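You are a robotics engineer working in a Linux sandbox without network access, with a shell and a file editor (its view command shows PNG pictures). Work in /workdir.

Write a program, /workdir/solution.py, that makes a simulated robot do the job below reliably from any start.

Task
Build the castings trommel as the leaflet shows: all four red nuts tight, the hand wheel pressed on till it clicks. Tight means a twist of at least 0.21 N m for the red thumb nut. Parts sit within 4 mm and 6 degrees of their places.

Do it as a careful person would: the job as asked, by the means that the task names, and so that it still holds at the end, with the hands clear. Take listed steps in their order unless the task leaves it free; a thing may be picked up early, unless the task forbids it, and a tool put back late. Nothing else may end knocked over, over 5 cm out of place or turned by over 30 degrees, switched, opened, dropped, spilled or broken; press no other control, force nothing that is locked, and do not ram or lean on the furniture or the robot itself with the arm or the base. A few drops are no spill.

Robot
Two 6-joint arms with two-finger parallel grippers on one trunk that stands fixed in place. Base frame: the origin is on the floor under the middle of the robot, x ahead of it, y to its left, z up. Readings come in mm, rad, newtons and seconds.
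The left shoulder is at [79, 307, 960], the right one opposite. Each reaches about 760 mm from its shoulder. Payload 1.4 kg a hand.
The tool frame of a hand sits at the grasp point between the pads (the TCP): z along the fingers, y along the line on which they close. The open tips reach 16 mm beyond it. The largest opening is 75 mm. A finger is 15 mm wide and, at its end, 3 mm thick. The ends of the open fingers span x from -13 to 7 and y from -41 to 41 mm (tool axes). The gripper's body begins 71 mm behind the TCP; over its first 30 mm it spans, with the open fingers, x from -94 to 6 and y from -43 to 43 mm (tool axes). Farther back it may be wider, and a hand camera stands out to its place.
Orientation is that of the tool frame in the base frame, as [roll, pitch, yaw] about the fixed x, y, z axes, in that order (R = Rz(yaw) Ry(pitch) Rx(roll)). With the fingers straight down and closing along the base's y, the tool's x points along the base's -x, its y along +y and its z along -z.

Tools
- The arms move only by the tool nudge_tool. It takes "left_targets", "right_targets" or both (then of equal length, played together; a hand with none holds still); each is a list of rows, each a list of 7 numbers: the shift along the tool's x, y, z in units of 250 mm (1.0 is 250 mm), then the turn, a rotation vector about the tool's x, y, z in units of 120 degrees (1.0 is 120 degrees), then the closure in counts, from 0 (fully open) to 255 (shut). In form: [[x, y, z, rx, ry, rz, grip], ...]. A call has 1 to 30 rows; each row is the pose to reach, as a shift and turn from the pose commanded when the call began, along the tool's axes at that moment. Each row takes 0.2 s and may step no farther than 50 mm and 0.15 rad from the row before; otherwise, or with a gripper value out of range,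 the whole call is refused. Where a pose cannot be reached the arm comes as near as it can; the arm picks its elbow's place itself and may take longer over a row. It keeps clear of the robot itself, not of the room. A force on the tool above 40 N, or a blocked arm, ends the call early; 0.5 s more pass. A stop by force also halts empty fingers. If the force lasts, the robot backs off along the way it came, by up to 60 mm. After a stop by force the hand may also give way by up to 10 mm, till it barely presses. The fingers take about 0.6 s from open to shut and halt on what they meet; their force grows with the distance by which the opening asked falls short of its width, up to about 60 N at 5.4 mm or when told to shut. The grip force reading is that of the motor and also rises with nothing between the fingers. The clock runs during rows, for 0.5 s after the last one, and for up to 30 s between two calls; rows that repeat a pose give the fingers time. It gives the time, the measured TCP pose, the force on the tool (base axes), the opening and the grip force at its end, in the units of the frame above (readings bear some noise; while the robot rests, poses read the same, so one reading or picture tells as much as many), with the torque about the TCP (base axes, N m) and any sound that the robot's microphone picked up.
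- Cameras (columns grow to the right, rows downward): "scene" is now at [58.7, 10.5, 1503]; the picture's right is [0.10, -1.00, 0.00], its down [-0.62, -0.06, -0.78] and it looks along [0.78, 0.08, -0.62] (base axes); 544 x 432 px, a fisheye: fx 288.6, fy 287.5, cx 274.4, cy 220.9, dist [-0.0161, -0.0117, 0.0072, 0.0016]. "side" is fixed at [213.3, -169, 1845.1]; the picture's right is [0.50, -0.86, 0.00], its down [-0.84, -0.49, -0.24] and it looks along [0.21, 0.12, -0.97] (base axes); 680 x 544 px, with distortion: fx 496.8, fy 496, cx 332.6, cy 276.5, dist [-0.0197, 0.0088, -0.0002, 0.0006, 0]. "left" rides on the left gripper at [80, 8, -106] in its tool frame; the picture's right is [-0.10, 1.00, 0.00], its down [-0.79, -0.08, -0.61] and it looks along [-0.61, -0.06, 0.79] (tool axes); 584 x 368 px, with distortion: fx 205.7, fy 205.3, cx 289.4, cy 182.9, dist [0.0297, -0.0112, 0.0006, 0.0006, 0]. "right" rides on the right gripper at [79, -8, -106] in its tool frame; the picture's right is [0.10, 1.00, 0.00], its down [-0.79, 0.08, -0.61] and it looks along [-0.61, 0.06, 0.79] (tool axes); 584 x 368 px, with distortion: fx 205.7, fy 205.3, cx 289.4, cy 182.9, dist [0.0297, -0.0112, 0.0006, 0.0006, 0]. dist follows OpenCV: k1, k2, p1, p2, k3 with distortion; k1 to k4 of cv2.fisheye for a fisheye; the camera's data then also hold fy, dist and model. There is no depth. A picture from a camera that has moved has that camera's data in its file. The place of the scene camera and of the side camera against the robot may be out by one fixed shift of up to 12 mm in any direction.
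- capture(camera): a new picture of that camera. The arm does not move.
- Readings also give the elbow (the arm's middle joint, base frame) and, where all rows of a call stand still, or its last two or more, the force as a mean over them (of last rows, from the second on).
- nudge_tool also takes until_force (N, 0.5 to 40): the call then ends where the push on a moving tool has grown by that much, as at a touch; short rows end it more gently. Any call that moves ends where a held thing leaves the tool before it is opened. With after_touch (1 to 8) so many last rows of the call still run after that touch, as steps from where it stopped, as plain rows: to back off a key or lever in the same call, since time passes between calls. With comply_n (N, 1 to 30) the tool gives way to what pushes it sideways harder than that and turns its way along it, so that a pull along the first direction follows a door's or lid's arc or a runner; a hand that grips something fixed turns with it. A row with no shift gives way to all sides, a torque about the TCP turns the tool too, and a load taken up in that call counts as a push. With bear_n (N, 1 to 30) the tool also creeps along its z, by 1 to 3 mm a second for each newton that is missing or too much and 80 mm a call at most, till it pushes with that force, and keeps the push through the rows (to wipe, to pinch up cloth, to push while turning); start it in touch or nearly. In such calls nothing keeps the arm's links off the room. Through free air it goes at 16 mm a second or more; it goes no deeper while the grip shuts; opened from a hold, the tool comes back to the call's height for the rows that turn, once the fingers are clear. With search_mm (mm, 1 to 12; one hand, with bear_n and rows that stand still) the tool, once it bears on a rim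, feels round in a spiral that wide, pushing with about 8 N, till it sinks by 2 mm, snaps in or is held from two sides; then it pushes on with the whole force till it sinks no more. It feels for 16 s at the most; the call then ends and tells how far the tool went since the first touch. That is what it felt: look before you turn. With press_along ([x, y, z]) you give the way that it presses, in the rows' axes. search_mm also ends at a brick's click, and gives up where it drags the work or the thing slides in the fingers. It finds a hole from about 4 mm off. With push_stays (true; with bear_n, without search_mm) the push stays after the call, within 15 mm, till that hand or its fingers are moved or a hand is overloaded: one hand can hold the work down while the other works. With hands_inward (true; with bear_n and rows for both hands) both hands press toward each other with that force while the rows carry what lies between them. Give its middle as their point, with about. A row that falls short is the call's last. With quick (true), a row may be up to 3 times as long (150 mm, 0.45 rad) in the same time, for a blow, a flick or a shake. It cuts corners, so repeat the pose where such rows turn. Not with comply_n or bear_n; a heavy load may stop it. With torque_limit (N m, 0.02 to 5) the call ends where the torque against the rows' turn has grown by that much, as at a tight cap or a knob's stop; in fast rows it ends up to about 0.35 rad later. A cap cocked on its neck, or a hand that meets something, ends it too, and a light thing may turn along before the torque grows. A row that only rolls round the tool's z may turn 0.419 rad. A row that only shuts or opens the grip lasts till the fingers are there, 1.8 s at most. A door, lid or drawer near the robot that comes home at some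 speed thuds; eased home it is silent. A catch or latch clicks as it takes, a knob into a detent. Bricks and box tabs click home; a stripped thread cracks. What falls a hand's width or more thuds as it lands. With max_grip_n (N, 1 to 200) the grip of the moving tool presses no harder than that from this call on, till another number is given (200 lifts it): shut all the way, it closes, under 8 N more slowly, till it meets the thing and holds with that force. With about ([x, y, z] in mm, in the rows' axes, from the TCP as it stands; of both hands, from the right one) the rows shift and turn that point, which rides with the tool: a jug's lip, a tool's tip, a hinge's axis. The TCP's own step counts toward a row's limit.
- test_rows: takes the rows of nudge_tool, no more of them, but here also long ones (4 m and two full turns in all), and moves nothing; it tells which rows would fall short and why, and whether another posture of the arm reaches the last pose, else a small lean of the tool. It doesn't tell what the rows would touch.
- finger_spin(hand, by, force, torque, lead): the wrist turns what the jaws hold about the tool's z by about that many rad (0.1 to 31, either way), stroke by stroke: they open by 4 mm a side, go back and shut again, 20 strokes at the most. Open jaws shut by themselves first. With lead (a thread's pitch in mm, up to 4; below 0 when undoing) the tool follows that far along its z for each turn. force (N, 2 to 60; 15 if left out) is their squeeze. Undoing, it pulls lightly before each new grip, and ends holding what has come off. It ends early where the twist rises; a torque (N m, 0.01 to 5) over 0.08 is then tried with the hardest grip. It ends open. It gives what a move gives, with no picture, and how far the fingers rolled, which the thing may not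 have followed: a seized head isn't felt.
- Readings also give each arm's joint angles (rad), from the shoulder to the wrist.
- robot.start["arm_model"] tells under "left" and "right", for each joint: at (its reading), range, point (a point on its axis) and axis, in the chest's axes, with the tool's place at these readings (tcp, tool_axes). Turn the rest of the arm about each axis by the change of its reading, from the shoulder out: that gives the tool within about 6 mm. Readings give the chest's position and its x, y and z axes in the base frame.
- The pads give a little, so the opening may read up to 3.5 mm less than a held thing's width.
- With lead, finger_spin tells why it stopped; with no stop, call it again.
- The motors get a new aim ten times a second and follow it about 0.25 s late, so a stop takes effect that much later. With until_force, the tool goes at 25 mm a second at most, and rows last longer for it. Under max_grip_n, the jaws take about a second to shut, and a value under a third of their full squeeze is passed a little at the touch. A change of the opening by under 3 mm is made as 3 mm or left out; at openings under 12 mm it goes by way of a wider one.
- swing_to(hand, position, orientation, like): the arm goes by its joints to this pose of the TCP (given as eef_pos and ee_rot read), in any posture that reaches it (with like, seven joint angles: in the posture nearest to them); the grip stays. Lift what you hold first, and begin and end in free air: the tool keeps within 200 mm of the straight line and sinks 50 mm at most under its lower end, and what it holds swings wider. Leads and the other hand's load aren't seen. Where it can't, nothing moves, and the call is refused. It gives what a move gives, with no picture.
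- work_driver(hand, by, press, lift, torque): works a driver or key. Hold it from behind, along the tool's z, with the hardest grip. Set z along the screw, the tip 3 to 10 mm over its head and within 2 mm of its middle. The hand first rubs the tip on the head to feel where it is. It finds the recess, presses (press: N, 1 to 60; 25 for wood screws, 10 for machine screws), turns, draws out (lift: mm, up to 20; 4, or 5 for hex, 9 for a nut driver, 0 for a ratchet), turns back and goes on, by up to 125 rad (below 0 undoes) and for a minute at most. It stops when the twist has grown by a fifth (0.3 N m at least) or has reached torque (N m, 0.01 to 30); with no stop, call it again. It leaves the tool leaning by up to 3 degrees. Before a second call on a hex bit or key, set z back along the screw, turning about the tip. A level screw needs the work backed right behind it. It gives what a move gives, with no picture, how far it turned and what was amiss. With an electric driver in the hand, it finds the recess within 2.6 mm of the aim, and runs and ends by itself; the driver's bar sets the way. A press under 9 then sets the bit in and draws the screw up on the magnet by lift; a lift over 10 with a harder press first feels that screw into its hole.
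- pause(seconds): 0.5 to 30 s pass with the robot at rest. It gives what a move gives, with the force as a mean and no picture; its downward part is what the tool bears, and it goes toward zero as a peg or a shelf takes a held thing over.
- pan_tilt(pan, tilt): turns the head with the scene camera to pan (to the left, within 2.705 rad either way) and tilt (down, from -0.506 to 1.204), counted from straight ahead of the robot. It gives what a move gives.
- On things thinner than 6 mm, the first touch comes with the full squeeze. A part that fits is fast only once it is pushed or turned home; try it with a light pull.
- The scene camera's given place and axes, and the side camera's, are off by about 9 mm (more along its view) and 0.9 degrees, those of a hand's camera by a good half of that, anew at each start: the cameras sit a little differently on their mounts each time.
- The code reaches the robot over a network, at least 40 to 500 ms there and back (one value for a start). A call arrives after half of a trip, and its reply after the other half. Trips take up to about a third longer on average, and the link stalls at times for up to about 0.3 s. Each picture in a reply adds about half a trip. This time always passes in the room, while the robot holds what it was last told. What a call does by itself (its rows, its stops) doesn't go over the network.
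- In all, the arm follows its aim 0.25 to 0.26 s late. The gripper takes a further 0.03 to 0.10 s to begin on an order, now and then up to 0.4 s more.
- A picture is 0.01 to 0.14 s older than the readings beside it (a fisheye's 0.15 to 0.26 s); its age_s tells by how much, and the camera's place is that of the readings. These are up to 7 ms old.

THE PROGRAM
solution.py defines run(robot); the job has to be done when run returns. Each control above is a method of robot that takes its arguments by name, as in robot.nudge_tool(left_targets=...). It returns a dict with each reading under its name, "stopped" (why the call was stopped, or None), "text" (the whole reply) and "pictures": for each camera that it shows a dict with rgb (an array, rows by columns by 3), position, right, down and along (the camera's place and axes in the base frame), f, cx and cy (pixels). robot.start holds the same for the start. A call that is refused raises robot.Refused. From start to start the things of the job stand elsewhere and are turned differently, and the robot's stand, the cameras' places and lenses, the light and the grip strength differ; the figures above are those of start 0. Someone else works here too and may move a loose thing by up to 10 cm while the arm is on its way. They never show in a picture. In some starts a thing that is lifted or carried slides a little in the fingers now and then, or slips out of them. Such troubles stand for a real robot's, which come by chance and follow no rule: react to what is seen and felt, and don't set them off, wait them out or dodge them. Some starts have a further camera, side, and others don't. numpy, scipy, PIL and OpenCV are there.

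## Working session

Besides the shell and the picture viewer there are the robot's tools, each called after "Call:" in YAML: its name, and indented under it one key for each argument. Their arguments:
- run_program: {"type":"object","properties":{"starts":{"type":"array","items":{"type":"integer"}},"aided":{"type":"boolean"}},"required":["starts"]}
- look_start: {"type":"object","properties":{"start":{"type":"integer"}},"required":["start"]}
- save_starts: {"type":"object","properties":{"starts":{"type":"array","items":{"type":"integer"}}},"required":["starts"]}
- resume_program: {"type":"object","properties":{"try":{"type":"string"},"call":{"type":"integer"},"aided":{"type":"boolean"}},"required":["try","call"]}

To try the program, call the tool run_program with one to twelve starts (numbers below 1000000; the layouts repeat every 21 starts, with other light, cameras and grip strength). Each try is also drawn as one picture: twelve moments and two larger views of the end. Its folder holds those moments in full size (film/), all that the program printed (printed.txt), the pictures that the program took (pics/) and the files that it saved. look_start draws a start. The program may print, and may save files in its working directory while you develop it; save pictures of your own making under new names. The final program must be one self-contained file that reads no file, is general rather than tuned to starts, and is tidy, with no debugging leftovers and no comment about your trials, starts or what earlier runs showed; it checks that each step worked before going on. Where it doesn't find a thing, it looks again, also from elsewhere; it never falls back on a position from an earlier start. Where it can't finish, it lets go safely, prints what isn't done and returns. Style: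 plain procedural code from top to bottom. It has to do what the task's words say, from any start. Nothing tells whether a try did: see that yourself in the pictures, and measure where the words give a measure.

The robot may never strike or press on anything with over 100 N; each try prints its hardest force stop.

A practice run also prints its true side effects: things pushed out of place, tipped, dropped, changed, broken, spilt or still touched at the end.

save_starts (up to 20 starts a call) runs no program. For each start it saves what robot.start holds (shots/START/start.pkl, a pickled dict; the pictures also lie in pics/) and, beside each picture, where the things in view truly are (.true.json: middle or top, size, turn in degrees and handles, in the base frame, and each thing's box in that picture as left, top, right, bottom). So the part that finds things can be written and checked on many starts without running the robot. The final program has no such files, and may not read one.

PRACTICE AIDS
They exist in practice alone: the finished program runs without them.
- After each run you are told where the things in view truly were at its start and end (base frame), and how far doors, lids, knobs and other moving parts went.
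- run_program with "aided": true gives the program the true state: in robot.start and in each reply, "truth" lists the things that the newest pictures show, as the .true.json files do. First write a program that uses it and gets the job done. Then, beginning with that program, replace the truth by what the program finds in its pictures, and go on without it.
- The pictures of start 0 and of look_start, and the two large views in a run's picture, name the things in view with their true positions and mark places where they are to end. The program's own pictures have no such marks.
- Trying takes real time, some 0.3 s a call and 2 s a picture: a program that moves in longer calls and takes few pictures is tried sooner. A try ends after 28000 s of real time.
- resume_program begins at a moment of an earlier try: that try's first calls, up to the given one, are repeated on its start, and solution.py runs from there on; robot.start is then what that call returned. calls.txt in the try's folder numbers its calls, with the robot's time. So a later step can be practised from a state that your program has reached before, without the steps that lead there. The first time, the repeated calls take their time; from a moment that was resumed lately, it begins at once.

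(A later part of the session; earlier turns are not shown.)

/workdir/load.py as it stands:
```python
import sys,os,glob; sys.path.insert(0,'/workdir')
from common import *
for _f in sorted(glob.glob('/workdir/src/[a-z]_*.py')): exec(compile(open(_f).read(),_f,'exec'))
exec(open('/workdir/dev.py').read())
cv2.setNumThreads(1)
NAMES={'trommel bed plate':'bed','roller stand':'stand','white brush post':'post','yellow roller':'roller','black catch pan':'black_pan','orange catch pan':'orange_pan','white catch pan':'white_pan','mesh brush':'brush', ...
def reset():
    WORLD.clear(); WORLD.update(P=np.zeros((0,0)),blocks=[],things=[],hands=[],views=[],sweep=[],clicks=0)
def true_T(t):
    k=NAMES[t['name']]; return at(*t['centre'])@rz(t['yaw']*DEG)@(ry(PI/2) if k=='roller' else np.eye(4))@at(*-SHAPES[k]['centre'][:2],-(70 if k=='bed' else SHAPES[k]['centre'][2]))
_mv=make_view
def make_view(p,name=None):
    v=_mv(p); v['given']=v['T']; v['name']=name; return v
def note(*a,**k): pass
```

```bash
cd /workdir && cat src/f_find.py src/i_look.py
```

```text
# ---------------------------------------------------------------- finding a thing anywhere on the table

HUES = ('grey', 'wood', 'beech', 'yellow', 'orange', 'red', 'green', 'blue')
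RANDOM = np.random.default_rng(0)
GROUND = dict(T=np.eye(4), on=None)


def ground_under(points):
    height = np.full(np.shape(points)[:-1], TABLE)
    for thing in things_of(*LANDMARKS):
        if thing['found']:
            half, top = ((152, 92), 14) if thing['kind'] == 'bed' else ((142, 170), BOARD)
            height[(np.abs(apply(inv(thing['T']), points)[..., :2]) < half).all(-1)] = TABLE + top
    return height


def hue_of(chroma):
    misses = []
    for name in HUES:
        c = np.float32(PAINTS[name][1:])
        share = np.clip(chroma @ c / (c @ c), *((0.8, 1.3) if name in ('wood', 'beech') else (0.6, 2)))
        misses.append(norm(chroma - share[..., None] * c))
    return np.argmin(misses, 0).astype(np.uint8)


def blot(view, mask, things):
    for thing in things:
        points = apply(thing['T'], thing['shape']['corners'])
        if apply(inv(view['T']), points)[:, 2].min() > 5:
            cv2.fillConvexPoly(mask, cv2.convexHull(pixels(view, points).clip(-3000, 3000).astype(np.int32)), 0)
    return mask


def keep_view(view):
    """Keeps the view for later searches, with the hue of each pixel and the pixels that the hand leaves free."""
    camera, tone = view['camera'], tones(view['rgb'])
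    view.update(T=camera['T'], slopes={}, from_bed=inv(the('bed')['T']) @ camera['T'])
    view['free'] = blot(view, np.ones(tone.shape[:2], np.uint8), [t for t in scene_of(camera) if t.get('mask')])
    view['free'][230:] *= not camera['hand']
    spots = np.mgrid[250:600:8, -450:600:8, TABLE + 5:TABLE + 6].reshape(3, -1).T
    uv = pixels(view, spots)
    u, v = uv[in_picture(view, uv)].astype(int).T
    chroma = tone[v, u, 1:][view['free'][v, u] > 0]
    chroma, white = np.r_[chroma, chroma - PAINTS['wood'][1:]], np.array([0.08, 0.13])
    for width in (0.06, 0.04, 0.02):
        weight = np.exp(-0.5 * (norm(chroma - white) / width) ** 2)
        white = (weight @ chroma + white) / (weight.sum() + 1)
    view['hue'] = hue_of(tone[..., 1:] - np.float32(white))
    WORLD['views'] = WORLD['views'][-8:] + [view]


def clues(view):
    """Maps of where the view is unexplained, dark or rich in edges, and of the edges' directions at three blurs."""
    tone = cv2.GaussianBlur(tones(view['rgb']), (0, 0), 0.7)
    du, dv = cv2.Sobel(tone, -1, 1, 0), cv2.Sobel(tone, -1, 0, 1)
    grain = np.stack([(du * du - dv * dv).sum(-1), 2 * (du * dv).sum(-1)], -1) / ((du * du + dv * dv).sum(-1)[..., None] + 0.55 ** 2)
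    lines = np.zeros_like(grain)
    for thing in things_of('table', *LANDMARKS):
        if thing['found']:
            edge = outline(view, thing, [thing], 3000)
            for uv, (a, b) in zip(edge['uv'], edge['normal']):
                ends = np.rint([uv + (4 * b, -4 * a), uv - (4 * b, -4 * a)]).astype(int).tolist()
                cv2.line(lines, *ends, (a * a - b * b, 2 * a * b), 6)
    grain *= 1 - 0.95 * np.clip((unit(grain) * lines).sum(-1, keepdims=True), 0, 1) ** 2
    free = cv2.erode(blot(view, view['free'].copy(), [t for t in known() if t['kind'] == 'leaflet']), np.ones((9, 9), np.uint8))
    free = blot(view, free, [t for t in known() if t['kind'] not in LANDMARKS + ('table',)])
    free = cv2.erode(free, np.ones((3, 3), np.uint8), borderValue=0).astype(np.float32)
    around = cv2.GaussianBlur(tone[..., 0] * free, (0, 0), 25) / (cv2.GaussianBlur(free, (0, 0), 25) + 1e-6)
    grains = [cv2.GaussianBlur(grain * free[..., None], (0, 0), blur) for blur in (1.8, 1.2, 0.6)]
    return dict(view=view, free=free, dark=np.clip((around - tone[..., 0]) * 2, 0, 1),
                grains=[1.3 * g / (norm(g)[..., None] + 0.6) for g in grains],
                busy=np.clip(7 * cv2.GaussianBlur(norm(grain) ** 2 * free, (0, 0), 2.5 if view['fisheye'] else 4), 0, 1))


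def likeness(clue, paint):
    hue, hues = hue_of(np.float32(paint[1:])), clue['view']['hue']
    like = (hues == hue).astype(np.float32)
    if paint[0] < -1:
        like = np.maximum(0.4 * like * clue['busy'], clue['dark'] * (hues <= 1))
    elif hue == 0:
        like = like * np.sqrt(clue['busy']) * (1 - clue['dark']) if paint[0] > 0 else (like + np.float32(0.8) * (hues == 1)) * clue['busy']
    return cv2.GaussianBlur(like, (0, 0), 1.2)


def pattern(shape, rest):
    """The thing as it rests on the ground about its middle, with edge and face points that mostly show from above."""
    rng = np.random.default_rng(0)
    T = at(*-apply(rest, shape['centre'])[:2], -apply(rest, shape['points'])[:, 2].min()) @ rest
    thing, shown, spots = dict(shape=shape, T=T), np.zeros(len(shape['points'])), []
    points = apply(T, shape['points'])
    for eye in apply(rz(np.arange(6) * PI / 3 + 0.3), (500, 0, 800)):
        to_eye = apply(inv(T), eye) - shape['points']
        on = np.flatnonzero(shape['sharp'] | ((to_eye * shape['n1']).sum(1) * (to_eye * shape['n2']).sum(1) < 0))
        shown[on] += cast([thing], eye, unit(points[on] - eye))[0] > norm(points[on] - eye) - 0.8
        rays = unit(centre_of(thing) + rng.uniform(-1, 1, (300, 3)) * shape['radius'] - eye)
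        depth, owner, paint = cast([thing], eye, rays)
        spots.append(np.c_[eye + depth[:, None] * rays, paint][owner == 0])
    some, spots = rng.choice(len(points), 90, replace=False, p=shown ** 2 / (shown ** 2).sum()), rng.permutation(np.concatenate(spots))[:45]
    paints, which = np.unique(spots[:, 3:], axis=0, return_inverse=True)
    return dict(T=T, foot=rng.permutation(points[points[:, 2] < 1.5])[:30], points=points[some], ahead=apply(T, shape['points'] + shape['along'])[some], spots=spots[:, :3], paints=paints,
                which=which.ravel())


def rested(tries, foot):
    """The poses of a thing with this foot at each x, y and yaw: level, or leaning on the edge of a board."""
    T = at(*tries[:, :2].T, TABLE) @ rz(tries[:, 2])
    T[:, 2, 3] = ground_under(T[:, :3, 3])
    for board in things_of('left_board', 'right_board'):
        if board['found'] and norm(foot).max() < 140:
            middle, points = apply(inv(board['T']), T[:, :3, 3]), apply(inv(board['T']) @ T, foot)
            axis = (np.abs(middle[:, :2]) - (142, 170)).argmax(1)
            out = np.eye(3)[axis] * np.sign(middle)
            far = (points * out[:, None]).sum(-1).max(1)
            leans = (T[:, 2, 3] == TABLE) & (np.abs(points[..., :2]) < (141, 169)).all(-1).any(1)
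            slope = leans * BOARD / np.maximum(far - np.where(axis, 170, 142), 20)
            T[:, :3, :3] = Rotation.from_rotvec(np.cross(Z, out @ board['T'][:3, :3].T) * slope[:, None]).as_matrix() @ T[:, :3, :3]
            T[:, 2, 3] += slope * (far - (middle * out).sum(1))
    return T


def rate(poses, form, maps, level, edges, spots):
    """How well the colours and edges in all the views bear out each pose."""
    sums = np.zeros((4, len(poses)))
    for clue, likes in maps:
        view = clue['view']
        size = view['focal'][0] / norm(poses[:, :3, 3] - view['T'][:3, 3])
        seen = np.flatnonzero(in_picture(view, pixels(view, poses[:, :3, 3]), -10) & (view['fisheye'] | (size > 0.33)))
        for k in np.array_split(seen, len(seen) // 1000 + 1)[:len(seen)]:
            uv, weight = pixels(view, apply(poses[k], form['spots'][:spots])), np.minimum(size[k], 1)
            free = sample(clue['free'], uv)
            like = sum(sample(image, uv) * (form['which'][:spots] == n) for n, image in enumerate(likes))
            sums[:2, k] += weight * [(like * free).mean(1), free.mean(1)]
            if edges:
                uv = pixels(view, apply(poses[k], form['points'][:edges]))
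                a, b = np.moveaxis(pixels(view, apply(poses[k], form['ahead'][:edges])) - uv, -1, 0)
                grain, free = sample(clue['grains'][level], uv), sample(clue['free'], uv)
                agree = (grain[..., 0] * (b * b - a * a) - grain[..., 1] * 2 * a * b) / (a * a + b * b + 1e-3)
                sums[2:, k] += weight * [(agree * free).mean(1), free.mean(1)]
    return sums[0] / (sums[1] + 0.1) * (sums[2] / (sums[3] + 0.1) + 0.1)


def candidates(kind, rest, all_clues, near, within, count=4):
    """The likeliest poses of such a thing, within some x, y and yaw of a place, with their rates."""
    form = pattern(SHAPES[kind], rest)
    maps, size = [(clue, [likeness(clue, paint) for paint in form['paints']]) for clue in all_clues], SHAPES[kind]['radius']
    tries = near + RANDOM.uniform(-1, 1, (int(within[0] * within[1] / 12) + 300, 3)) * within
    many = min(5000 if kind in ('stand', 'hopper', 'white_pan') else 2000, 3 * len(tries))
    for number, spots, jitter in ((3 * many, 12, 1.5), (many, 24, 4 / size)):
        colour = rate(rested(tries, form['foot'][:1]), form, maps, 0, 0, spots) ** 4 + 1e-12
        tries = tries[RANDOM.choice(len(tries), number, p=colour / colour.sum())]
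        tries += RANDOM.normal(size=(number, 3)) * [4, 4, jitter * within[2] / PI]
    for level, keep, width in ((0, many // 100 + 10, 1), (0, 16, 0.6), (1, 9, 0.4), (2, 6, 0.2), (2, count, 0)):
        poses = rested(tries, form['foot'])
        score, best = rate(poses, form, maps, level, *((45, 20) if width == 1 else (90, 45))), []
        for _ in range(keep):
            best.append((score.max(), score.argmax()))
            apart = wrap(tries - tries[score.argmax()], np.array([1e5, 1e5, PERIODS.get(kind, 2 * PI)]))
            score[norm(apart * [1, 1, 0.6 * size]) < 8 + size / 8] -= 1
        tries = tries[[k for _, k in best]]
        tries = np.r_[tries, (tries + RANDOM.normal(size=(35, keep, 3)) * [4, 4, 7 / size] * (1 + size / 150) * width).reshape(-1, 3)]
    return [(score, poses[k] @ form['T']) for score, k in best]


def examine(shape, T, C, views):
    """Refines a pose in the three views that show it best. Returns the pose, its covariance and how well it fits."""
    def worth(view):
        uv = pixels(view, apply(T, shape['points'][::7]))
        return (sample(view['free'], uv[None])[0] * in_picture(view, uv)).mean() * view['focal'][0] / norm(view['T'][:3, 3] - T[:3, 3])
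    scores = []
    for view in sorted(views, key=worth)[:-4:-1]:
        thing = dict(shape=shape, T=T)
        fit = match(view, [thing], known() + [thing], centre_of(thing), C + spread(1, 1, 1, 0.5, 0.5, 0.5), count=2, most=200)
        gain = C @ inv(np.eye(6) + fit['info'] @ (C + spread(1, 1, 1, 1, 1, 1)))
        T, C = twist(gain @ fit['pull'], fit['centre']) @ T, C - gain @ fit['info'] @ C
        scores.append((fit['score'], worth(view) + 1e-6))
    return T, (C + C.T) / 2, np.average([s for s, _ in scores], weights=[w for _, w in scores])


def level_out(thing):
    """A thing that stands about upright on one level stands exactly so."""
    T, points = thing['T'], thing['shape']['points']
    foot = apply(T, points[points[:, 2] < 0.1])
    heights = ground_under(np.concatenate([foot + 4 * way for way in (X, -X, Y, -Y)]))
    if np.ptp(heights) == 0 and T[2, 2] > np.cos(6 * DEG + 2 / thing['shape']['radius']) and abs(T[2, 3] - heights[0]) < 4:
        info = np.diag([0.3, 0.3 * DEG, 0.3 * DEG] ** np.full(3, -2.0))
        learn(sway(thing, T[:3, 3])[2:5], info, info @ np.r_[heights[0] - T[2, 3], np.cross(T[:3, 2], Z)[:2]], np.zeros((3, 3)))


def overlaps(thing, T):
    others = [other for other in obstacles(thing)[:-1] if other['shape']['radius'] < 150]
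    return thing['shape']['radius'] < 150 and (gaps(apply(T, skin_of(thing)), 0.0, others) < -0.5).mean() > 0.08


def find(thing, all_clues, near, within, least=0.16):
    """Searches the views for the thing, upright first and then lying. Tells whether it was found."""
    kind, shape, views = thing['kind'], thing['shape'], [clue['view'] for clue in all_clues]
    thing['found'], best = False, (least, None, None)
    thing['results'] = []
    C = spread(2.5, 2.5, 2, 4, 4, 4) if shape['radius'] < 150 else spread(4, 4, 0.1, 0.05, 0.05, 2)
    for rest in [np.eye(4)] + OTHER_RESTS.get(kind, []) + [np.eye(4)]:
        found = candidates(kind, rest, all_clues, near, within)
        for score, T in found:
            if score > 0.65 * found[0][0] and score > 2.5 * best[0] ** 2 and best[0] < 0.3 and not overlaps(thing, T):
                T, left, fit = examine(shape, T, C, views)
                best = max(best, (np.sqrt(score) * fit, T, left), key=lambda r: r[0])
                thing['results'].append((np.sqrt(score) * fit, score, fit))
        if best[0] > 0.21:
            break
    for view in views:
        view['slopes'] = {}
    if best[1] is not None:
        suppose(thing, best[1], best[2] + C / 4, GROUND)
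        if kind not in LANDMARKS + ('leaflet', 'roller'):
            level_out(thing)
        for clue in all_clues:
            blot(clue['view'], clue['free'], [thing] * (kind not in LANDMARKS))
    return thing['found']


def find_table(view):
    """The table's front edge is the strongest step from dark to bright along the rows ahead of the robot."""
    spots = np.mgrid[140:400:2, -400:500:20, TABLE:TABLE + 1][..., 0].transpose(1, 2, 0)
    rows = tones(sample(view['rgb'], pixels(view, spots)))[..., 0]
    suppose(the('table'), at(spots[2 + np.median(rows[4:] - rows[:-4], 1).argmax(), 0, 0], 0, TABLE), spread(25, 0.1, 0.1, 0.01, 0.01, 3), GROUND)


def find_landmarks(view):
    """Finds the table, the bed, the two boards and the leaflet in the head's view."""
    keep_view(view)
    find_table(view)
    measure(view, things_of('table'), 0.05, rough=8)
    front = the('table')['T'][0, 3]
    seen = [clues(view)]
    if not find(the('bed'), seen, (front + 250, 50, 0), (200, 400, PI), 0.1):
        return False
    y = the('bed')['T'][1, 3]
    find(the('left_board'), seen, (front + 200, y + 350, -PI / 2), (100, 200, 0.2), 0.07)
    find(the('right_board'), seen, (front + 200, y - 350, -PI / 2), (100, 200, 0.2), 0.07)
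    find(the('leaflet'), seen, (front + 420, y, 0), (120, 300, 0.3), 0.07)
    return all(thing['found'] for thing in things_of(*LANDMARKS))


# ---------------------------------------------------------------- looking

KIT = ['drum', 'orange_pan', 'black_pan', 'wheel', 'brush'] + ['roller'] * 4 + ['nut'] * 4 + ['post'] * 2 + ['white_pan', 'hopper', 'stand', 'stand']
NUDGED = spread(2, 2, 1, 2, 2, 3)


def snapshot(camera):
    return dict(make_view(call('capture', camera=camera['name'])['pictures'][camera['name']]), camera=camera, T=camera['T'])


def look(camera, target=None):
    """Takes a picture and learns how the camera sits from the fingers and the landmarks, or the one by the target. Returns the view."""
    view, hand = snapshot(camera), camera['hand']
    if hand and not hand['holds'] and hand['width'] > 30 and hand['looks'] < 7:
        measure(view, hand['parts'][:2], 0.5, rough=3)
        hand['looks'] += 1
    marks = [thing for thing in things_of(*LANDMARKS) if in_picture(view, pixels(view, apply(thing['T'], skin_of(thing)))).mean() > 0.15
             and not (hand and norm(centre_of(thing) - camera['T'][:3, 3]) > 560)]
    if marks and min(np.trace(doubt(thing, camera)[:3, :3]) for thing in marks) > 4 ** 2:
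        measure(view, marks, 0.25, rough=8)
    if target and ground_under(centre_of(target)) > TABLE + BOARD:
        marks = things_of('bed')
    for thing in marks[::-1]:
        measure(view, [thing], 0.3, rough=1.5 if thing['kind'] == 'bed' else 3)
    return view


def look_from_above(hand, bearing, reach, tilt=0.0, roll=0.0):
    q = plain_joints(hand, at(*hand['shoulder']) @ rz(bearing) @ at(reach, 0, 45) @ ry(PI - tilt) @ rz(roll))
    travel(hand, np.clip(q, LOWEST + 0.05, HIGHEST - 0.05), 75.0)
    keep_view(look(hand['camera']))


def survey(hand):
    """Looks at the bed and at the hand's own side of the table from several places."""
    side, to_bed = hand['side'], the('bed')['T'][:3, 3] - hand['shoulder']
    park(other_hand(hand))
    for place in ((np.arctan2(to_bed[1], to_bed[0]), 350), (0, 450, 0.26, 0.5 * side), (0.55 * side, 380, 0.1, -0.4 * side), (0.15 * side, 250)):
        look_from_above(hand, *place)


def fresh_clues():
    for view in WORLD['views']:
        view['T'] = the('bed')['T'] @ view['from_bed'] if view['camera']['hand'] else view['camera']['T']
    return [clues(view) for view in WORLD['views']]


def find_in_holder(thing):
    """Looks for a roller in the cradles, or a post on the pegs."""
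    holders = dict(roller=[the('left_board')['T'] @ at(*p, 29) @ ry(PI / 2) for p in CRADLES],
                   post=[the('right_board')['T'] @ at(*p, BOARD) for p in POST_PEGS])
    for T in holders.get(thing['kind'], []):
        if all(norm(other['T'][:3, 3] - T[:3, 3]) > 15 for other in known()):
            T, C, fit = examine(thing['shape'], T, spread(2, 2, 1, 2, 2, 2), WORLD['views'])
            if fit > 0.28:
                suppose(thing, T, C + spread(1, 1, 1, 1, 1, 1), the('bed'))
                return True
    return False


def wake_up(robot):
    """Starts with nothing known, lifts the arms out of the way and turns the head to the table."""
    WORLD.update(robot=robot, P=np.zeros((0, 0)), blocks=[], things=[], hands=[], views=[], sweep=[], clicks=0)
    add_hands(robot.start)
    for kind in ['table', 'leaflet', *LANDMARKS] + KIT:
        add_thing(kind)
    for hand in WORLD['hands']:
        follow(hand, spaced(hand, [hand['q'], np.r_[hand['q'][0], PARKED[1:]], PARKED * [hand['side'], 1, 1, 1, 1, 1]], 40))
    call('pan_tilt', pan=0.1, tilt=1.05)
    call('pause', seconds=0.5)
    WORLD['head'] = add_camera('scene', make_view(call('capture', camera='scene')['pictures']['scene'])['T'], spread(7, 7, 10, 0.6, 0.6, 0.6))


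def take_stock():
    """Finds the bed and all the parts."""
    for hand in WORLD['hands']:
        park(hand)
    for thing in WORLD['things']:
        thing['found'] = False
    view, WORLD['views'] = snapshot(WORLD['head']), []
    if not find_landmarks(view):
        raise RuntimeError('the bed and the two boards were not found')
    for thing in things_of(*LANDMARKS):
        measure(view, [thing], 0.25, rough=2)
    for hand in WORLD['hands'][::-1]:
        survey(hand)
    all_clues, front = fresh_clues(), the('table')['T'][0, 3]
    for thing in WORLD['things']:
        if not (thing['found'] or find_in_holder(thing)):
            board = the('left_board' if thing['kind'] in ('drum', 'hopper', 'stand', 'roller') else 'right_board')
            find(thing, all_clues, (front + 250, board['T'][1, 3], 0), (250, 300, PI))


def find_again(thing):
    """Searches new pictures for a thing that is not where it was."""
    thing['found'], WORLD['views'], front = False, [], the('table')['T'][0, 3]
    for hand in WORLD['hands']:
        park(hand)
    keep_view(look(WORLD['head']))
    areas = [(np.r_[thing['T'][:2, 3], 0], (130, 130, PI))] * thing['T'][:2, 3].any().item() + [((front + 260, 50, 0), (260, 680, PI))]
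    for hand in [None] + sorted(WORLD['hands'], key=lambda hand: -hand['side'] * thing['T'][1, 3]):
        if hand:
            survey(hand)
        all_clues = fresh_clues()
        if find_in_holder(thing) or any(find(thing, all_clues, *area) for area in areas):
            return
    raise RuntimeError('the ' + thing['kind'] + ' was not found')


def onlooker(hand, point, axis, unlike):
    """Takes a free hand to where its camera sees this point, from another side of the axis than unlike. Tells whether there is such a place."""
    other, count = other_hand(hand), 2500
    bearing, tilt, roll, u, v, distance = RANDOM.uniform((-PI, 0, -PI, -0.7, -0.65, 150), (PI, 1.5, PI, 0.7, -0.2, 330), (count, 6)).T
    tools = rz(bearing) @ ry(PI - tilt) @ rz(roll)
    sights = ((tools @ hand['camera']['local'])[:, :3, :3] @ unit(np.c_[u, v, np.ones(count)])[..., None])[..., 0]
    eyes = point - distance[:, None] * sights
    q = joints_for(hand, shifted(tools, eyes - (tools @ hand['camera']['local'])[:, :3, 3]))
    alike = unit(np.cross(sights, axis)) @ unit(np.cross(point - unlike['T'][:3, 3], axis))
    costs = distance / 100 + 1.5 * alike ** 2 + 3 * (sights @ axis + 0.45 * axis[2]) ** 2 + np.where(joint_room(q) > 0.1, 0, np.inf)
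    balls, things = balls_of(other, other['q'][None], other['width'])[0], known() + [ROOM]
    screens = [thing for thing in obstacles() if norm(centre_of(thing) - point) > 10]
    for k in np.argsort(costs)[:min(150, np.isfinite(costs).sum())]:
        line = eyes[k] + np.arange(0, distance[k] - 25, 5)[:, None] * sights[k]
        if (gaps(line, 0.0, screens).min() > 6 and (norm(line[:, None] - balls) - RADII).min() > 6
                and clearance(hand, q[k][None], 50.0, things)[0] > 28):
            travel(hand, q[k], 50.0)
            return True
    return False


def sight(hand, thing, loose=NUDGED):
    """Measures a thing that is not held with the hand's camera. Tells whether it is there."""
    thing['found'] = True
    thing['found'] = measure(look(hand['camera'], thing), [thing], 0.33, loose)['good']
    return thing['found']


def inspect(thing):
    """Takes a close look at a thing from a new side. Tells whether it is there."""
    thing['found'] = True
    for hand in sorted(WORLD['hands'], key=lambda hand: norm(hand['T'][:3, 3] - centre_of(thing))):
        park(other_hand(hand))
        if onlooker(hand, centre_of(thing), Z, hand['camera']) and sight(hand, thing, 2 * NUDGED):
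            return True
        thing['found'] = True
    thing['found'] = False
    return False


def mind_tall_things():
    """Checks from the head that the tall loose things, which an arm could knock over, still stand where they did."""
    tall = [thing for thing in things_of('drum', 'hopper') if thing['found'] and not thing['on']]
    view = tall and snapshot(WORLD['head'])
    balls = np.concatenate([balls_of(hand, hand['q'][None], hand['width']) for hand in WORLD['hands']])
    for thing in tall:
        centre = centre_of(thing)
        hidden = (norm(np.cross(balls - centre, unit(view['T'][:3, 3] - centre))) - RADII).min() < 25
        score = match(view, [thing], known(), centre, doubt(thing, WORLD['head']) + NUDGED, 1, 200)['score']
        note('tall', kind=thing['kind'], hidden=hidden, score=score)
        if not hidden and score < 0.3:
            find_again(thing)
```

```bash
cd /workdir && cat src/c_see.py src/e_know.py
```

```text
# ---------------------------------------------------------------- matching models to a picture

def make_view(picture):
    rgb = picture['rgb'].astype(np.float32)
    U, _, Vt = np.linalg.svd(np.array([picture['right'], picture['down'], picture['along']]).T)
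    return dict(rgb=cv2.GaussianBlur(rgb, (0, 0), 0.55), T=pose(U @ Vt, picture['position']), slopes={},
                focal=np.array([picture['f'], picture.get('fy', picture['f'])]), middle=np.array([picture['cx'], picture['cy']]),
                dist=np.array(picture.get('dist', np.zeros(5)), float), fisheye=picture.get('model') == 'fisheye')


def pixels(view, points):
    q, k = (np.asarray(points) - view['T'][:3, 3]) @ view['T'][:3, :3], view['dist']
    if view['fisheye']:
        r = norm(q[..., :2]) + 1e-9
        t = np.arctan2(r, q[..., 2])
        xy = q[..., :2] * (t * (1 + t ** 2 * (k[0] + t ** 2 * (k[1] + t ** 2 * (k[2] + t ** 2 * k[3])))) / r)[..., None]
    else:
        a, b = np.moveaxis(q[..., :2] / np.maximum(q[..., 2:], 0.1), -1, 0)
        r2 = np.minimum(a * a + b * b, 3.5)
        s = 1 + r2 * (k[0] + r2 * (k[1] + r2 * k[4])) + np.clip(2 * k[2] * b + 2 * k[3] * a, -0.1, 0.1)
        xy = np.stack([a * s + k[3] * r2, b * s + k[2] * r2], -1)
    return xy * view['focal'] + view['middle']


def in_picture(view, uv, border=4):
    return ((uv > border) & (uv < np.array(view['rgb'].shape[1::-1]) - 1 - border)).all(-1)


def sample(image, uv):
    uv = uv.astype(np.float32)
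    return cv2.remap(image, uv[..., 0], uv[..., 1], cv2.INTER_LINEAR, borderMode=cv2.BORDER_REPLICATE)


def tones(rgb):
    """Log brightness, log red over green and log green over blue: a colour cast only shifts these."""
    return np.log(rgb + 10) @ np.array([[1 / 3, 1, 0], [1 / 3, -1, 1], [1 / 3, 0, -1]], np.float32)


def outline(view, thing, scene, most=400):
    """The thing's edge points that show in the view, their normals there and the step in colour due at each."""
    shape, T, eye = thing['shape'], thing['T'], view['T'][:3, 3]
    to_eye = apply(inv(T), eye) - shape['points']
    front1, front2 = (to_eye * shape['n1']).sum(1) > 0, (to_eye * shape['n2']).sum(1) > 0
    index = np.flatnonzero(shape['sharp'] | (front1 != front2))
    index = index[in_picture(view, pixels(view, apply(T, shape['points'][index])))]
    index = np.sort(np.random.default_rng(0).permutation(index)[:2 * most])
    points, along = apply(T, shape['points'][index]), shape['along'][index] @ T[:3, :3].T
    distance, rays = norm(points - eye), unit(points - eye)
    across = np.cross(rays, along)
    length = norm(across)
    shown = (cast(scene, eye, rays)[0] > distance - 0.8) & (length > 0.2)
    index, points, along, distance, rays, across = (a[shown] for a in (index, points, along, distance, rays, unit(across)))
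    uv = pixels(view, points)
    tangent = pixels(view, points + 0.1 * along) - uv
    normal = unit(tangent)[:, ::-1] * [1, -1]
    normal *= np.sign((normal * (pixels(view, points + 0.1 * across) - uv)).sum(1))[:, None]
    side = 1.3 * across / view['focal'][0]
    _, owner, paint = cast(scene, eye, np.r_[rays + side, rays - side])
    step = paint[:len(uv)] - paint[len(uv):]
    step[:, 0] = np.sign(step[:, 0]) * np.clip(np.abs(step[:, 0]) - 0.55, 0, 0.6) * (norm(step[:, 1:]) < 0.6)
    step[norm(step) < 0.17] = 0
    masked = np.array([bool(t.get('mask')) and t is not thing for t in scene] + [False])[owner].reshape(2, -1).any(0)
    if thing.get('rim'):
        masked |= ~step.any(1) | (shape['points'][index, 2] < thing['rim'])
    weight = np.clip(10 * norm(tangent), 0.1, 1) * np.where(step.any(1), 1, 0.6)
    found = dict(index=index, points=points, uv=uv, normal=normal, step=step, weight=weight)
    return {key: value[~masked] for key, value in found.items()}


def edge_worth(seen, step):
    """From 0 to 1, how well a step in tones that is seen matches the step that is due."""
    size = np.sqrt(seen[..., 0] ** 2 + 1.5 * (seen[..., 1] ** 2 + seen[..., 2] ** 2))
    due = (step * step).sum(-1)
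    match = np.clip(2.2 * (seen * step).sum(-1) / (due + 1e-6), 0, 1)
    return size ** 2 / (size ** 2 + 0.07 ** 2) * np.where(due > 0, 0.15 + 0.85 * match, 0.8)


def shifts(view, points, centre):
    """How each point moves in the picture with a small twist of its thing."""
    slope = np.stack([pixels(view, points + 0.05 * e) - pixels(view, points - 0.05 * e) for e in np.eye(3)], -1) * 10
    return np.concatenate([slope, np.cross((points - centre)[:, None], slope)], -1)


def coarse_worth(view, uv, normal, step, blur):
    if blur not in view['slopes']:
        image = cv2.GaussianBlur(tones(view['rgb']), (0, 0), blur)
        view['slopes'][blur] = [cv2.Sobel(image, -1, a, 1 - a) * (blur + 0.5) / 4 for a in (1, 0)]
    du, dv = (sample(image, uv) for image in view['slopes'][blur])
    normal = normal.astype(np.float32)
    return edge_worth(du * normal[..., :1] + dv * normal[..., 1:], 1.4 * step.astype(np.float32))


def guesses(view, edge, centre, C, count):
    """Likely twists within the covariance C, by trying many and narrowing in on the best few."""
    rng = np.random.default_rng(0)
    some = rng.choice(len(edge['uv']), min(len(edge['uv']), 160), replace=False, p=edge['weight'] / edge['weight'].sum())
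    points, normal, step = edge['points'][some], edge['normal'][some], edge['step'][some]
    J, root = shifts(view, points, centre), np.linalg.cholesky(C + 1e-12 * np.eye(6))
    moves = J.reshape(-1, 6) @ root / np.sqrt(len(some))
    gain, axes = np.linalg.eigh(moves.T @ moves)
    reach = np.sqrt(gain.sum())
    if reach < 2.0:
        return [np.zeros(6)]
    tries = rng.normal(size=(int(np.clip(120 * reach, 300, 2000)), 6)) * 1.2
    for blur in (4.0, 2.5, 1.5, 1.0)[0 if reach > 14 else 1 if reach > 6 else 2:]:
        d = tries @ root.T
        moved = (points - centre) @ Rotation.from_rotvec(d[:, 3:]).as_matrix().transpose(0, 2, 1) + (centre + d[:, :3])[:, None]
        score = coarse_worth(view, pixels(view, moved), normal, step, blur).mean(1) - 0.003 * (tries ** 2).sum(1)
        best = []
        for _ in range(count + 3):
            best.append(tries[score.argmax()])
            score[((tries - best[-1]) @ axes) ** 2 @ gain < (1.5 * blur) ** 2] -= 1
        around = rng.normal(size=(70, 1, 6)) / np.sqrt(2 + gain / (0.5 * blur) ** 2) @ axes.T
        tries = np.r_[best, (around + best).reshape(-1, 6)]
    return list(np.array(best[:count]) @ root.T)


def edge_offsets(view, edge, reach):
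    """Along each normal: the places of the picture's edges, and their worth."""
    s = np.arange(-reach - 1, reach + 1.1, 0.5)
    line = edge['uv'][:, None] + s[:, None] * edge['normal'][:, None]
    beside = edge['normal'][:, None, ::-1] * [1, -1]
    rgb = sum(sample(view['rgb'], line + k * beside) for k in (-1, 0, 1)) / 3
    tone, plain = tones(rgb), (rgb / 16) ** 1.6
    worth = edge_worth(tone[:, 6:] - tone[:, :-6], edge['step'][:, None])
    size = norm(plain[:, 3:-1] - plain[:, 1:-3])
    before, here, after = size[:, :-2], size[:, 1:-1], size[:, 2:]
    peak = (here >= before) & (here > after)
    return s[3:-3] + np.clip(0.25 * (after - before) / (2 * here - before - after + 1e-6), -0.3, 0.3), worth * peak


def settle(view, group, scene, centre, C, d, most):
    """Moves the group from the twist d onto the nearest edges."""
    prior = np.linalg.inv(C + 1e-12 * np.eye(6))
    rest = [t for t in scene if not any(t is g for g in group)]
    for widths in ((2.2, 1.7, 1.3, 1.0), (1.1, 0.8, 0.6, 0.6, 0.6)):
        M = twist(d, centre)
        moved = [dict(t, T=M @ t['T']) for t in group]
        edge = joined([outline(view, t, rest + moved, most) for t in moved])
        if len(edge['uv']) < 8:
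            return dict(d=d, centre=centre, info=np.zeros((6, 6)), pull=np.zeros(6), score=0.0, count=0.0, edge=None)
        J = (shifts(view, edge['points'], centre + d[:3]) * edge['normal'][..., None]).sum(1)
        places, worth = edge_offsets(view, edge, 3 * widths[0] // 1 + 1)
        d0 = d
        for width in widths:
            miss = places - (J @ (d - d0))[:, None]
            w = worth * np.exp(-0.5 * (miss / width) ** 2)
            total = w.sum(1)
            miss = (w * miss).sum(1) / (total + 1e-9)
            weight = edge['weight'] * total / (total + 0.25) * np.minimum(1, 120 / edge['weight'].sum()) / max(width, 0.8) ** 2
            info = J.T @ (J * weight[:, None])
            pull = J.T @ (weight * miss) + info @ d
            d = np.linalg.solve(info + prior, pull)
    edge.update(miss=miss, fit=w.max(1), used=weight, J=J)
    return dict(d=d, centre=centre, info=info, pull=pull, edge=edge, count=edge['weight'].sum(),
                score=edge['fit'] @ edge['weight'] / (edge['weight'].sum() + 3))


def joined(edges):
    return dict({key: np.concatenate([e[key] for e in edges]) for key in edges[0]},
                member=np.concatenate([np.full(len(e['uv']), k) for k, e in enumerate(edges)]))


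def match(view, group, scene, centre, C, count=3, most=400):
    """The twist about the centre, within the covariance C, that lays a rigid group of things best on the picture."""
    edge = joined([outline(view, t, scene, most) for t in group])
    starts = guesses(view, edge, centre, C, count) if len(edge['uv']) >= 8 else [np.zeros(6)]
    fits = [settle(view, group, scene, centre, C, d, most) for d in starts]
    return max(fits, key=lambda f: f['score'] - 0.002 * f['d'] @ np.linalg.solve(C + 1e-12 * np.eye(6), f['d']))



# ---------------------------------------------------------------- what is known: one Kalman filter over arms, cameras and things

WORLD = {}
SLACK = spread(0.7, 0.7, 0.7, 0.2, 0.2, 0.2)
ARM_ERRORS = block_diag(spread(8, 8, 6, 0.7, 0.7, 0.7), np.diag((np.array([0.6, 0.6, 0.6, 2.5, 1.8, 1.8, 0.3, 0.3, 0.7, 0.6]) * DEG) ** 2),
                        spread(1, 1, 1, 0.2, 0.2, 0.2), SLACK)
LANDMARKS = ('bed', 'left_board', 'right_board')


def enrol(block, C):
    block['slot'] = len(WORLD['P']) + np.arange(len(C))
    WORLD['P'] = block_diag(WORLD['P'], C)
    WORLD['blocks'].append(block)
    return block


def things_of(*kinds):
    return [thing for kind in kinds for thing in WORLD['things'] if thing['kind'] == kind]


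def the(kind):
    return things_of(kind)[0]


def centre_of(thing):
    return apply(thing['T'], thing['shape']['centre'])


def joint_errors(q):
    """How the joints' true angles differ from their readings: six offsets, and four sags under the arm's weight."""
    _, lean, elbow, bend, tip, _ = np.moveaxis(q, -1, 0)
    hand, forearm = np.sin(lean + elbow + bend) * np.cos(tip), np.sin(lean + elbow - ELBOW_BEND)
    M = np.zeros(np.shape(q) + (10,)) + np.eye(6, 10)
    M[..., 1, 6], M[..., 2, 7] = 0.85 * np.sin(lean) + 0.5 * forearm + 0.2 * hand, forearm + 0.4 * hand
    M[..., 3, 8], M[..., 4, 9] = hand, np.cos(lean + elbow + bend) * np.sin(tip)
    return M


def frame_errors(hand):
    e = hand['errors']
    return twist(e[:6], hand['shoulder']), twist(e[16:22] + e[22:], np.zeros(3))


def true_pose(hand, q):
    base, tool = frame_errors(hand)
    return base @ plain_pose(hand, q + joint_errors(q) @ hand['errors'][6:16]) @ tool


def joints_for(hand, T):
    """The joint readings at which the tool truly has this pose."""
    base, tool = frame_errors(hand)
    q = plain_joints(hand, inv(base) @ T @ inv(tool))
    return q - joint_errors(q - hand['errors'][6:12]) @ hand['errors'][6:16]


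def refresh():
    for block in WORLD['blocks']:
        if 'errors' in block:
            block['T'] = true_pose(block, block['q'])
            block['parts'] = [dict(shape=shape, T=block['T'] @ at(0, side * block['width'] / 2), on=block, mask=True, rim=-33)
                              for side, shape in zip((1, -1, 1, -1, 0), FINGERS + FINGER_ROOTS + [PALM])]
        else:
            block['T'] = block['on']['T'] @ block['local'] if block['on'] else block['local']


def sway(block, centre):
    """How a block's pose, as a twist about the centre, depends on all the errors."""
    H, p, axes = np.zeros((6, len(WORLD['P']))), block['T'][:3, 3], np.kron(np.eye(2), block['T'][:3, :3])
    if 'errors' in block:
        joints = jacobian(block, block['q']) @ joint_errors(block['q'])
        H[:, block['slot']] = recentre(p, centre) @ np.c_[recentre(block['shoulder'], p), joints, axes, axes]
        return H
    if 'slot' in block:
        H[:, block['slot']] = recentre(centre_of(block), centre) @ axes
    return H + sway(block['on'], centre) if block['on'] else H


def doubt(thing, other):
    H = sway(thing, centre_of(thing)) - sway(other, centre_of(thing))
    return H @ WORLD['P'] @ H.T


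def learn(H, info, pull, floor=np.zeros((6, 6))):
    """Takes in a measure of H times the errors, given as its information matrix and that times the measure."""
    PH = WORLD['P'] @ H.T
    gain = PH @ inv(np.eye(len(H)) + info @ (H @ PH + floor))
    P = WORLD['P'] - gain @ info @ PH.T
    WORLD['P'] = (P + P.T) / 2
    for block in WORLD['blocks']:
        change = gain[block['slot']] @ pull
        if 'errors' in block:
            block['errors'] = block['errors'] + change
        else:
            block['local'] = block['local'] @ twist(change, block['shape']['centre'])
    refresh()


def restate(block, H, C):
    """From now on the block's errors are H times the errors so far, and more of covariance C."""
    P, slot = WORLD['P'], block['slot']
    rows = H @ P
    P[slot], P[:, slot] = rows, rows.T
    P[np.ix_(slot, slot)] = rows @ H.T + C


def suppose(thing, T, C, beside, on=None, kept=np.eye(6)):
    """Takes the thing to be at T, within C (in the base's axes) of its place beside a block, and to ride on a hand or the bed."""
    centre = apply(T, thing['shape']['centre'])
    H, back = sway(beside, centre) - (sway(on, centre) if on else 0), np.kron(np.eye(2), T[:3, :3].T)
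    restate(thing, back @ kept @ H, back @ C @ back.T)
    thing.update(local=inv(on['T']) @ T if on else T, on=on, hand=on if on and 'errors' in on else None, found=True)
    refresh()


def loosen(thing, C):
    suppose(thing, thing['T'], C, thing, thing['on'])


def note_readings(reply):
    for hand in WORLD['hands']:
        name, s = hand['name'], -hand['side']
        j = reply[name + '_joint angles']
        q = np.array([s * j[0], j[1], j[3], j[4], s * (j[5] - PI / 2), s * j[6]])
        read, T = pose(Rotation.from_euler('xyz', reply[name + '_ee_rot']).as_matrix(), reply[name + '_eef_pos']), plain_pose(hand, q)
        J = jacobian(hand, q)
        q = q + J.T @ np.linalg.solve(J @ J.T + np.diag([400, 400, 400, 1.5, 1.5, 1.5]) ** 2, twist_of(read @ inv(T), T[:3, 3]))
        kept = np.r_[np.ones(22), np.full(6, np.exp(-0.02 - norm(q - hand['q']) / 0.7))]
        H = np.zeros((28, len(WORLD['P'])))
        H[:, hand['slot']] = np.diag(kept)
        restate(hand, H, ARM_ERRORS * (1 - kept ** 2))
        hand.update(q=q, errors=hand['errors'] * kept, width=reply[name + '_width'], torque=np.array(reply[name + '_ft_torque']))
    refresh()


def add_camera(name, local, C, hand=None):
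    return enrol(dict(name=name, local=local, T=local, on=hand, hand=hand, shape=dict(centre=np.zeros(3))), C)


def add_hands(start):
    for name, side, mount in (('left', 1, (-0.4966, -0.5472, 1.601)), ('right', -1, (-0.534, -0.484, 1.4153))):
        hand = enrol(dict(name=name, side=side, shoulder=np.array([60, 300 * side, 960.0]), q=np.zeros(6), errors=np.zeros(28),
                          opening=75.0, holds=None, looks=0), ARM_ERRORS)
        hand['camera'] = add_camera(name, pose(rotv(mount), (79.5, 7.8 * side, -106.4)), spread(4, 4, 4.5, 0.35, 0.35, 0.35), hand)
        WORLD['hands'].append(hand)
    note_readings(start)
    for hand in WORLD['hands']:
        hand['aim'] = plain_pose(hand, hand['q'])


def add_thing(kind):
    thing = enrol(dict(kind=kind, shape=SHAPES[kind], local=np.eye(4), T=np.eye(4), on=None, hand=None, found=False), np.eye(6))
    WORLD['things'].append(thing)
    return thing


def known():
    return [thing for thing in WORLD['things'] if thing['found']]


def scene_of(camera):
    return known() + [part for hand in WORLD['hands'] for part in hand['parts'] if camera['hand']]


def measure(view, group, least=0.4, loose=np.zeros((6, 6)), rough=1.0):
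    """Matches a rigid group of things to the view and, if they fit well enough, learns from it. Returns the fit."""
    camera, centre = view['camera'], centre_of(group[0])
    view['T'] = camera['T']
    H = sway(group[0], centre) - sway(camera, centre)
    sight, size = centre - camera['T'][:3, 3], group[0]['shape']['radius']
    blur = rough * (0.15 + 0.2 * norm(sight) / view['focal'][0])
    floor = block_diag(np.eye(3) + np.outer(sight, sight) * (0.6 / size) ** 2, np.eye(3) / size ** 2) * blur ** 2
    fit = match(view, group, scene_of(camera), centre, 1.5 * H @ WORLD['P'] @ H.T + floor + loose, most=max(400 // len(group), 120))
    fit['good'] = fit['score'] > least
    if fit['good']:
        if loose.any():
            loosen(group[0], loose)
        learn(H, fit['info'], fit['pull'], floor)
        view['T'] = camera['T']
    return fit
```

```bash
cd /workdir && cat snap.py raw.py | head -70; grep -n 'pic\|ERROR' runs/013_start19/log.txt | head -14; cat common.py | head -30; ls runs | awk -F_ '{print $1}' | sort | uniq -c
```

```text
# usage: python3 snap.py RUN n1 n2 ... [--k kind,kind] [--s scale] [--full] [--raw]
exec(open('/workdir/load.py').read())
def snaps(run):
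    f=open(glob.glob('/workdir/runs/%s/snaps.pkl'%run)[0],'rb'); out=[]
    while True:
        try: out.append(pickle.load(f))
        except Exception: return out
def snap_view(p):
    pic=dict(p['pic'],rgb=cv2.imdecode(p['png'],1)); v=make_view(pic,p['name']); v['T']=p['cam'] if p['cam'] is not None else v['given']; return v
def snap_things(p):
    th=[dict(kind=k,shape=SHAPES[k],T=T,held=h) for k,T,h in p['things']]
    parts=[]
    if p['name'] in('left','right'):
        T,w=p['hands'][p['name']=='right'][:2]
        parts=[dict(kind='fing',held=False,shape=shape,T=T@at(0,side*w/2),mask=True,rim=-33) for side,shape in zip((1,-1,1,-1,0),FINGERS+FINGER_ROOTS+[PALM])]
    return th,parts
if __name__=='__main__':
    import argparse
    a=argparse.ArgumentParser(); a.add_argument('run'); a.add_argument('n',type=int,nargs='+'); a.add_argument('--k',default=''); a.add_argument('--s',type=float,default=2); a.add_argument('--crop',default='142,40,442,300'); a.add_argument('--full',action='store_true'); a.add_argument('--raw',action='store_true'); a.add_argument('--cols',type=int,default=2); a.add_argument('--o',default='tmp/v.png')
    a=a.parse_args(); S={p['n']:p for p in snaps(a.run) if 'png' in p}; ims=[]
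    for n in a.n:
        p=S[n]; v=snap_view(p); th,parts=snap_things(p)
        g=[t for t in th+parts[:2] if (t['kind'] in a.k.split(',') if a.k else t['kind'] not in('table','leaflet'))]
        crop=(0,0,*v['rgb'].shape[1::-1]) if a.full else tuple(map(int,a.crop.split(',')))
        if a.raw: g=[dict(th[0],T=at(0,0,-9000),shape=SHAPES['nut'])]
        ims.append(label(overlay(v,g,th+parts,a.s,crop),n))
    save(a.o,grid(ims,a.cols))
# usage: raw.py RUN:n:x0,y0,x1,y1:scale ...   (coords in the turned picture)
import sys,pickle,cv2,numpy as np
def snaps(run):
    f=open('/workdir/runs/%s/snaps.pkl'%run,'rb'); out={}
    while True:
        try:
            p=pickle.load(f)
            if 'png' in p: out[p['n']]=p
        except Exception: return out
ims=[]
for a in sys.argv[1:]:
    r,n,c,s=a.split(':'); p=snaps(r)[int(n)]; im=cv2.imdecode(p['png'],1)[...,::-1]
    if p['name'] in('left','right'): im=im[::-1,::-1]
    if c: x0,y0,x1,y1=map(int,c.split(',')); im=im[y0:y1,x0:x1]
    im=cv2.resize(np.ascontiguousarray(im),None,fx=float(s),fy=float(s),interpolation=cv2.INTER_CUBIC); cv2.putText(im,n,(3,14),0,0.5,(0,255,255),2); ims.append(im)
H=max(i.shape[0] for i in ims)
cv2.imwrite('/workdir/tmp/v.png',np.hstack([np.pad(i,((0,H-i.shape[0]),(0,2),(0,0))) for i in ims]))
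1:   5     8   .pic c=scene f=
2:   6     8   .pic c=scene f=table:0.45(26.5) bed:0.39(21.5) left_:0.44(11.0) right:0.46(7.5)
3:   8    16   .pic c=right f=fing+:0.86(4.8) bed+:0.50(16.3) right:0.62(5.6) bed:0.47(5.7)
4:  10    20   .pic c=right f=fing+:0.90(0.4) right:0.43(3.7) right:0.44(2.4)
5:  12    24   .pic c=right f=fing+:0.92(0.2)
6:  14    27   .pic c=right f=fing+:0.92(0.1) right:0.48(12.4) right:0.47(5.4)
7:  17    34   .pic c=left f=fing+:0.91(4.2) bed+:0.38(17.7) right:0.45(4.3) left_:0.47(7.6) bed:0.39(3.4)
8:  19    38   .pic c=left f=fing+:0.88(0.5) bed+:0.46(7.6) left_:0.60(5.5) bed:0.46(3.0)
9:  21    42   .pic c=left f=fing+:0.74(1.1) left_:0.57(6.6) left_:0.57(4.9)
11:  23    46   .pic c=left f=fing+:0.90(0.6) left_:0.58(4.4) bed:0.42(1.6)
14:  26    68 ERROR e=the bed is not where it was
15:  26    68   .pic c=right f=bed+:0.30(3.9) bed:0.32(3.7) bed:0.31(0.3)
17:  29    82 ERROR e=the bed is not where it was
18:  29    82   .pic c=right f=bed:0.29(1.1) bed:0.32(4.0)
import numpy as np, cv2, json, pickle, glob
def camR(c): return np.array([c['right'],c['down'],c['along']],float)
def project(c,P):
    P=np.asarray(P,float).reshape(-1,3)
    q=(P-np.asarray(c['position']))@camR(c).T
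    d=np.asarray(c['dist'],float)
    if c['model']=='fisheye':
        r=np.hypot(q[:,0],q[:,1]); th=np.arctan2(r,q[:,2])
        td=th*(1+d[0]*th**2+d[1]*th**4+d[2]*th**6+d[3]*th**8)
        s=td/np.maximum(r,1e-9); x=q[:,0]*s; y=q[:,1]*s
    else:
        z=np.maximum(q[:,2],1e-3)
        a=q[:,0]/z; b=q[:,1]/z; r2=np.minimum(a*a+b*b,4.0)
        k=1+d[0]*r2+d[1]*r2**2+d[4]*r2**3
        x=a*k+2*d[2]*a*b+d[3]*(r2+2*a*a); y=b*k+d[2]*(r2+2*b*b)+2*d[3]*a*b
    return np.stack([c['f']*x+c['cx'],c['fy']*y+c['cy']],1)
def topview(c,z=749,x0=800,x1=150,y0=750,y1=-650,s=0.5):
    xs=np.arange(x0,x1,-1/s); ys=np.arange(y0,y1,-1/s)
    X,Y=np.meshgrid(xs,ys,indexing='ij')
    uv=project(c,np.stack([X,Y,0*X+z],-1)).reshape(X.shape+(2,)).astype(np.float32)
    return cv2.remap(c['rgb'],uv[...,0],uv[...,1],cv2.INTER_CUBIC)
def start(s): return pickle.load(open(f'/workdir/shots/{s}/start.pkl','rb'))
def truth(s):
    th={}
    for f in glob.glob(f'/workdir/shots/{s}/pics/*.true.json'):
        for t in json.load(open(f))['things']:
            th[(t['name'],tuple(t['centre']))]=t
    return [th[k] for k in sorted(th)]
def save(name,rgb): cv2.imwrite(name,np.ascontiguousarray(rgb[...,::-1]))
def grid(ims,n):
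      1 003
      1 004
      1 005
      1 006
     12 007
      9 008
      5 009
     11 010
     12 011
      8 012
     12 013
```

```bash
cd /workdir && export OMP_NUM_THREADS=1 OPENBLAS_NUM_THREADS=1 && python3 snap.py 013_start19 6 --k bed,left_board,right_board --s 2.2 --crop 60,110,480,320 --cols 1
```

```text
(no output)
```

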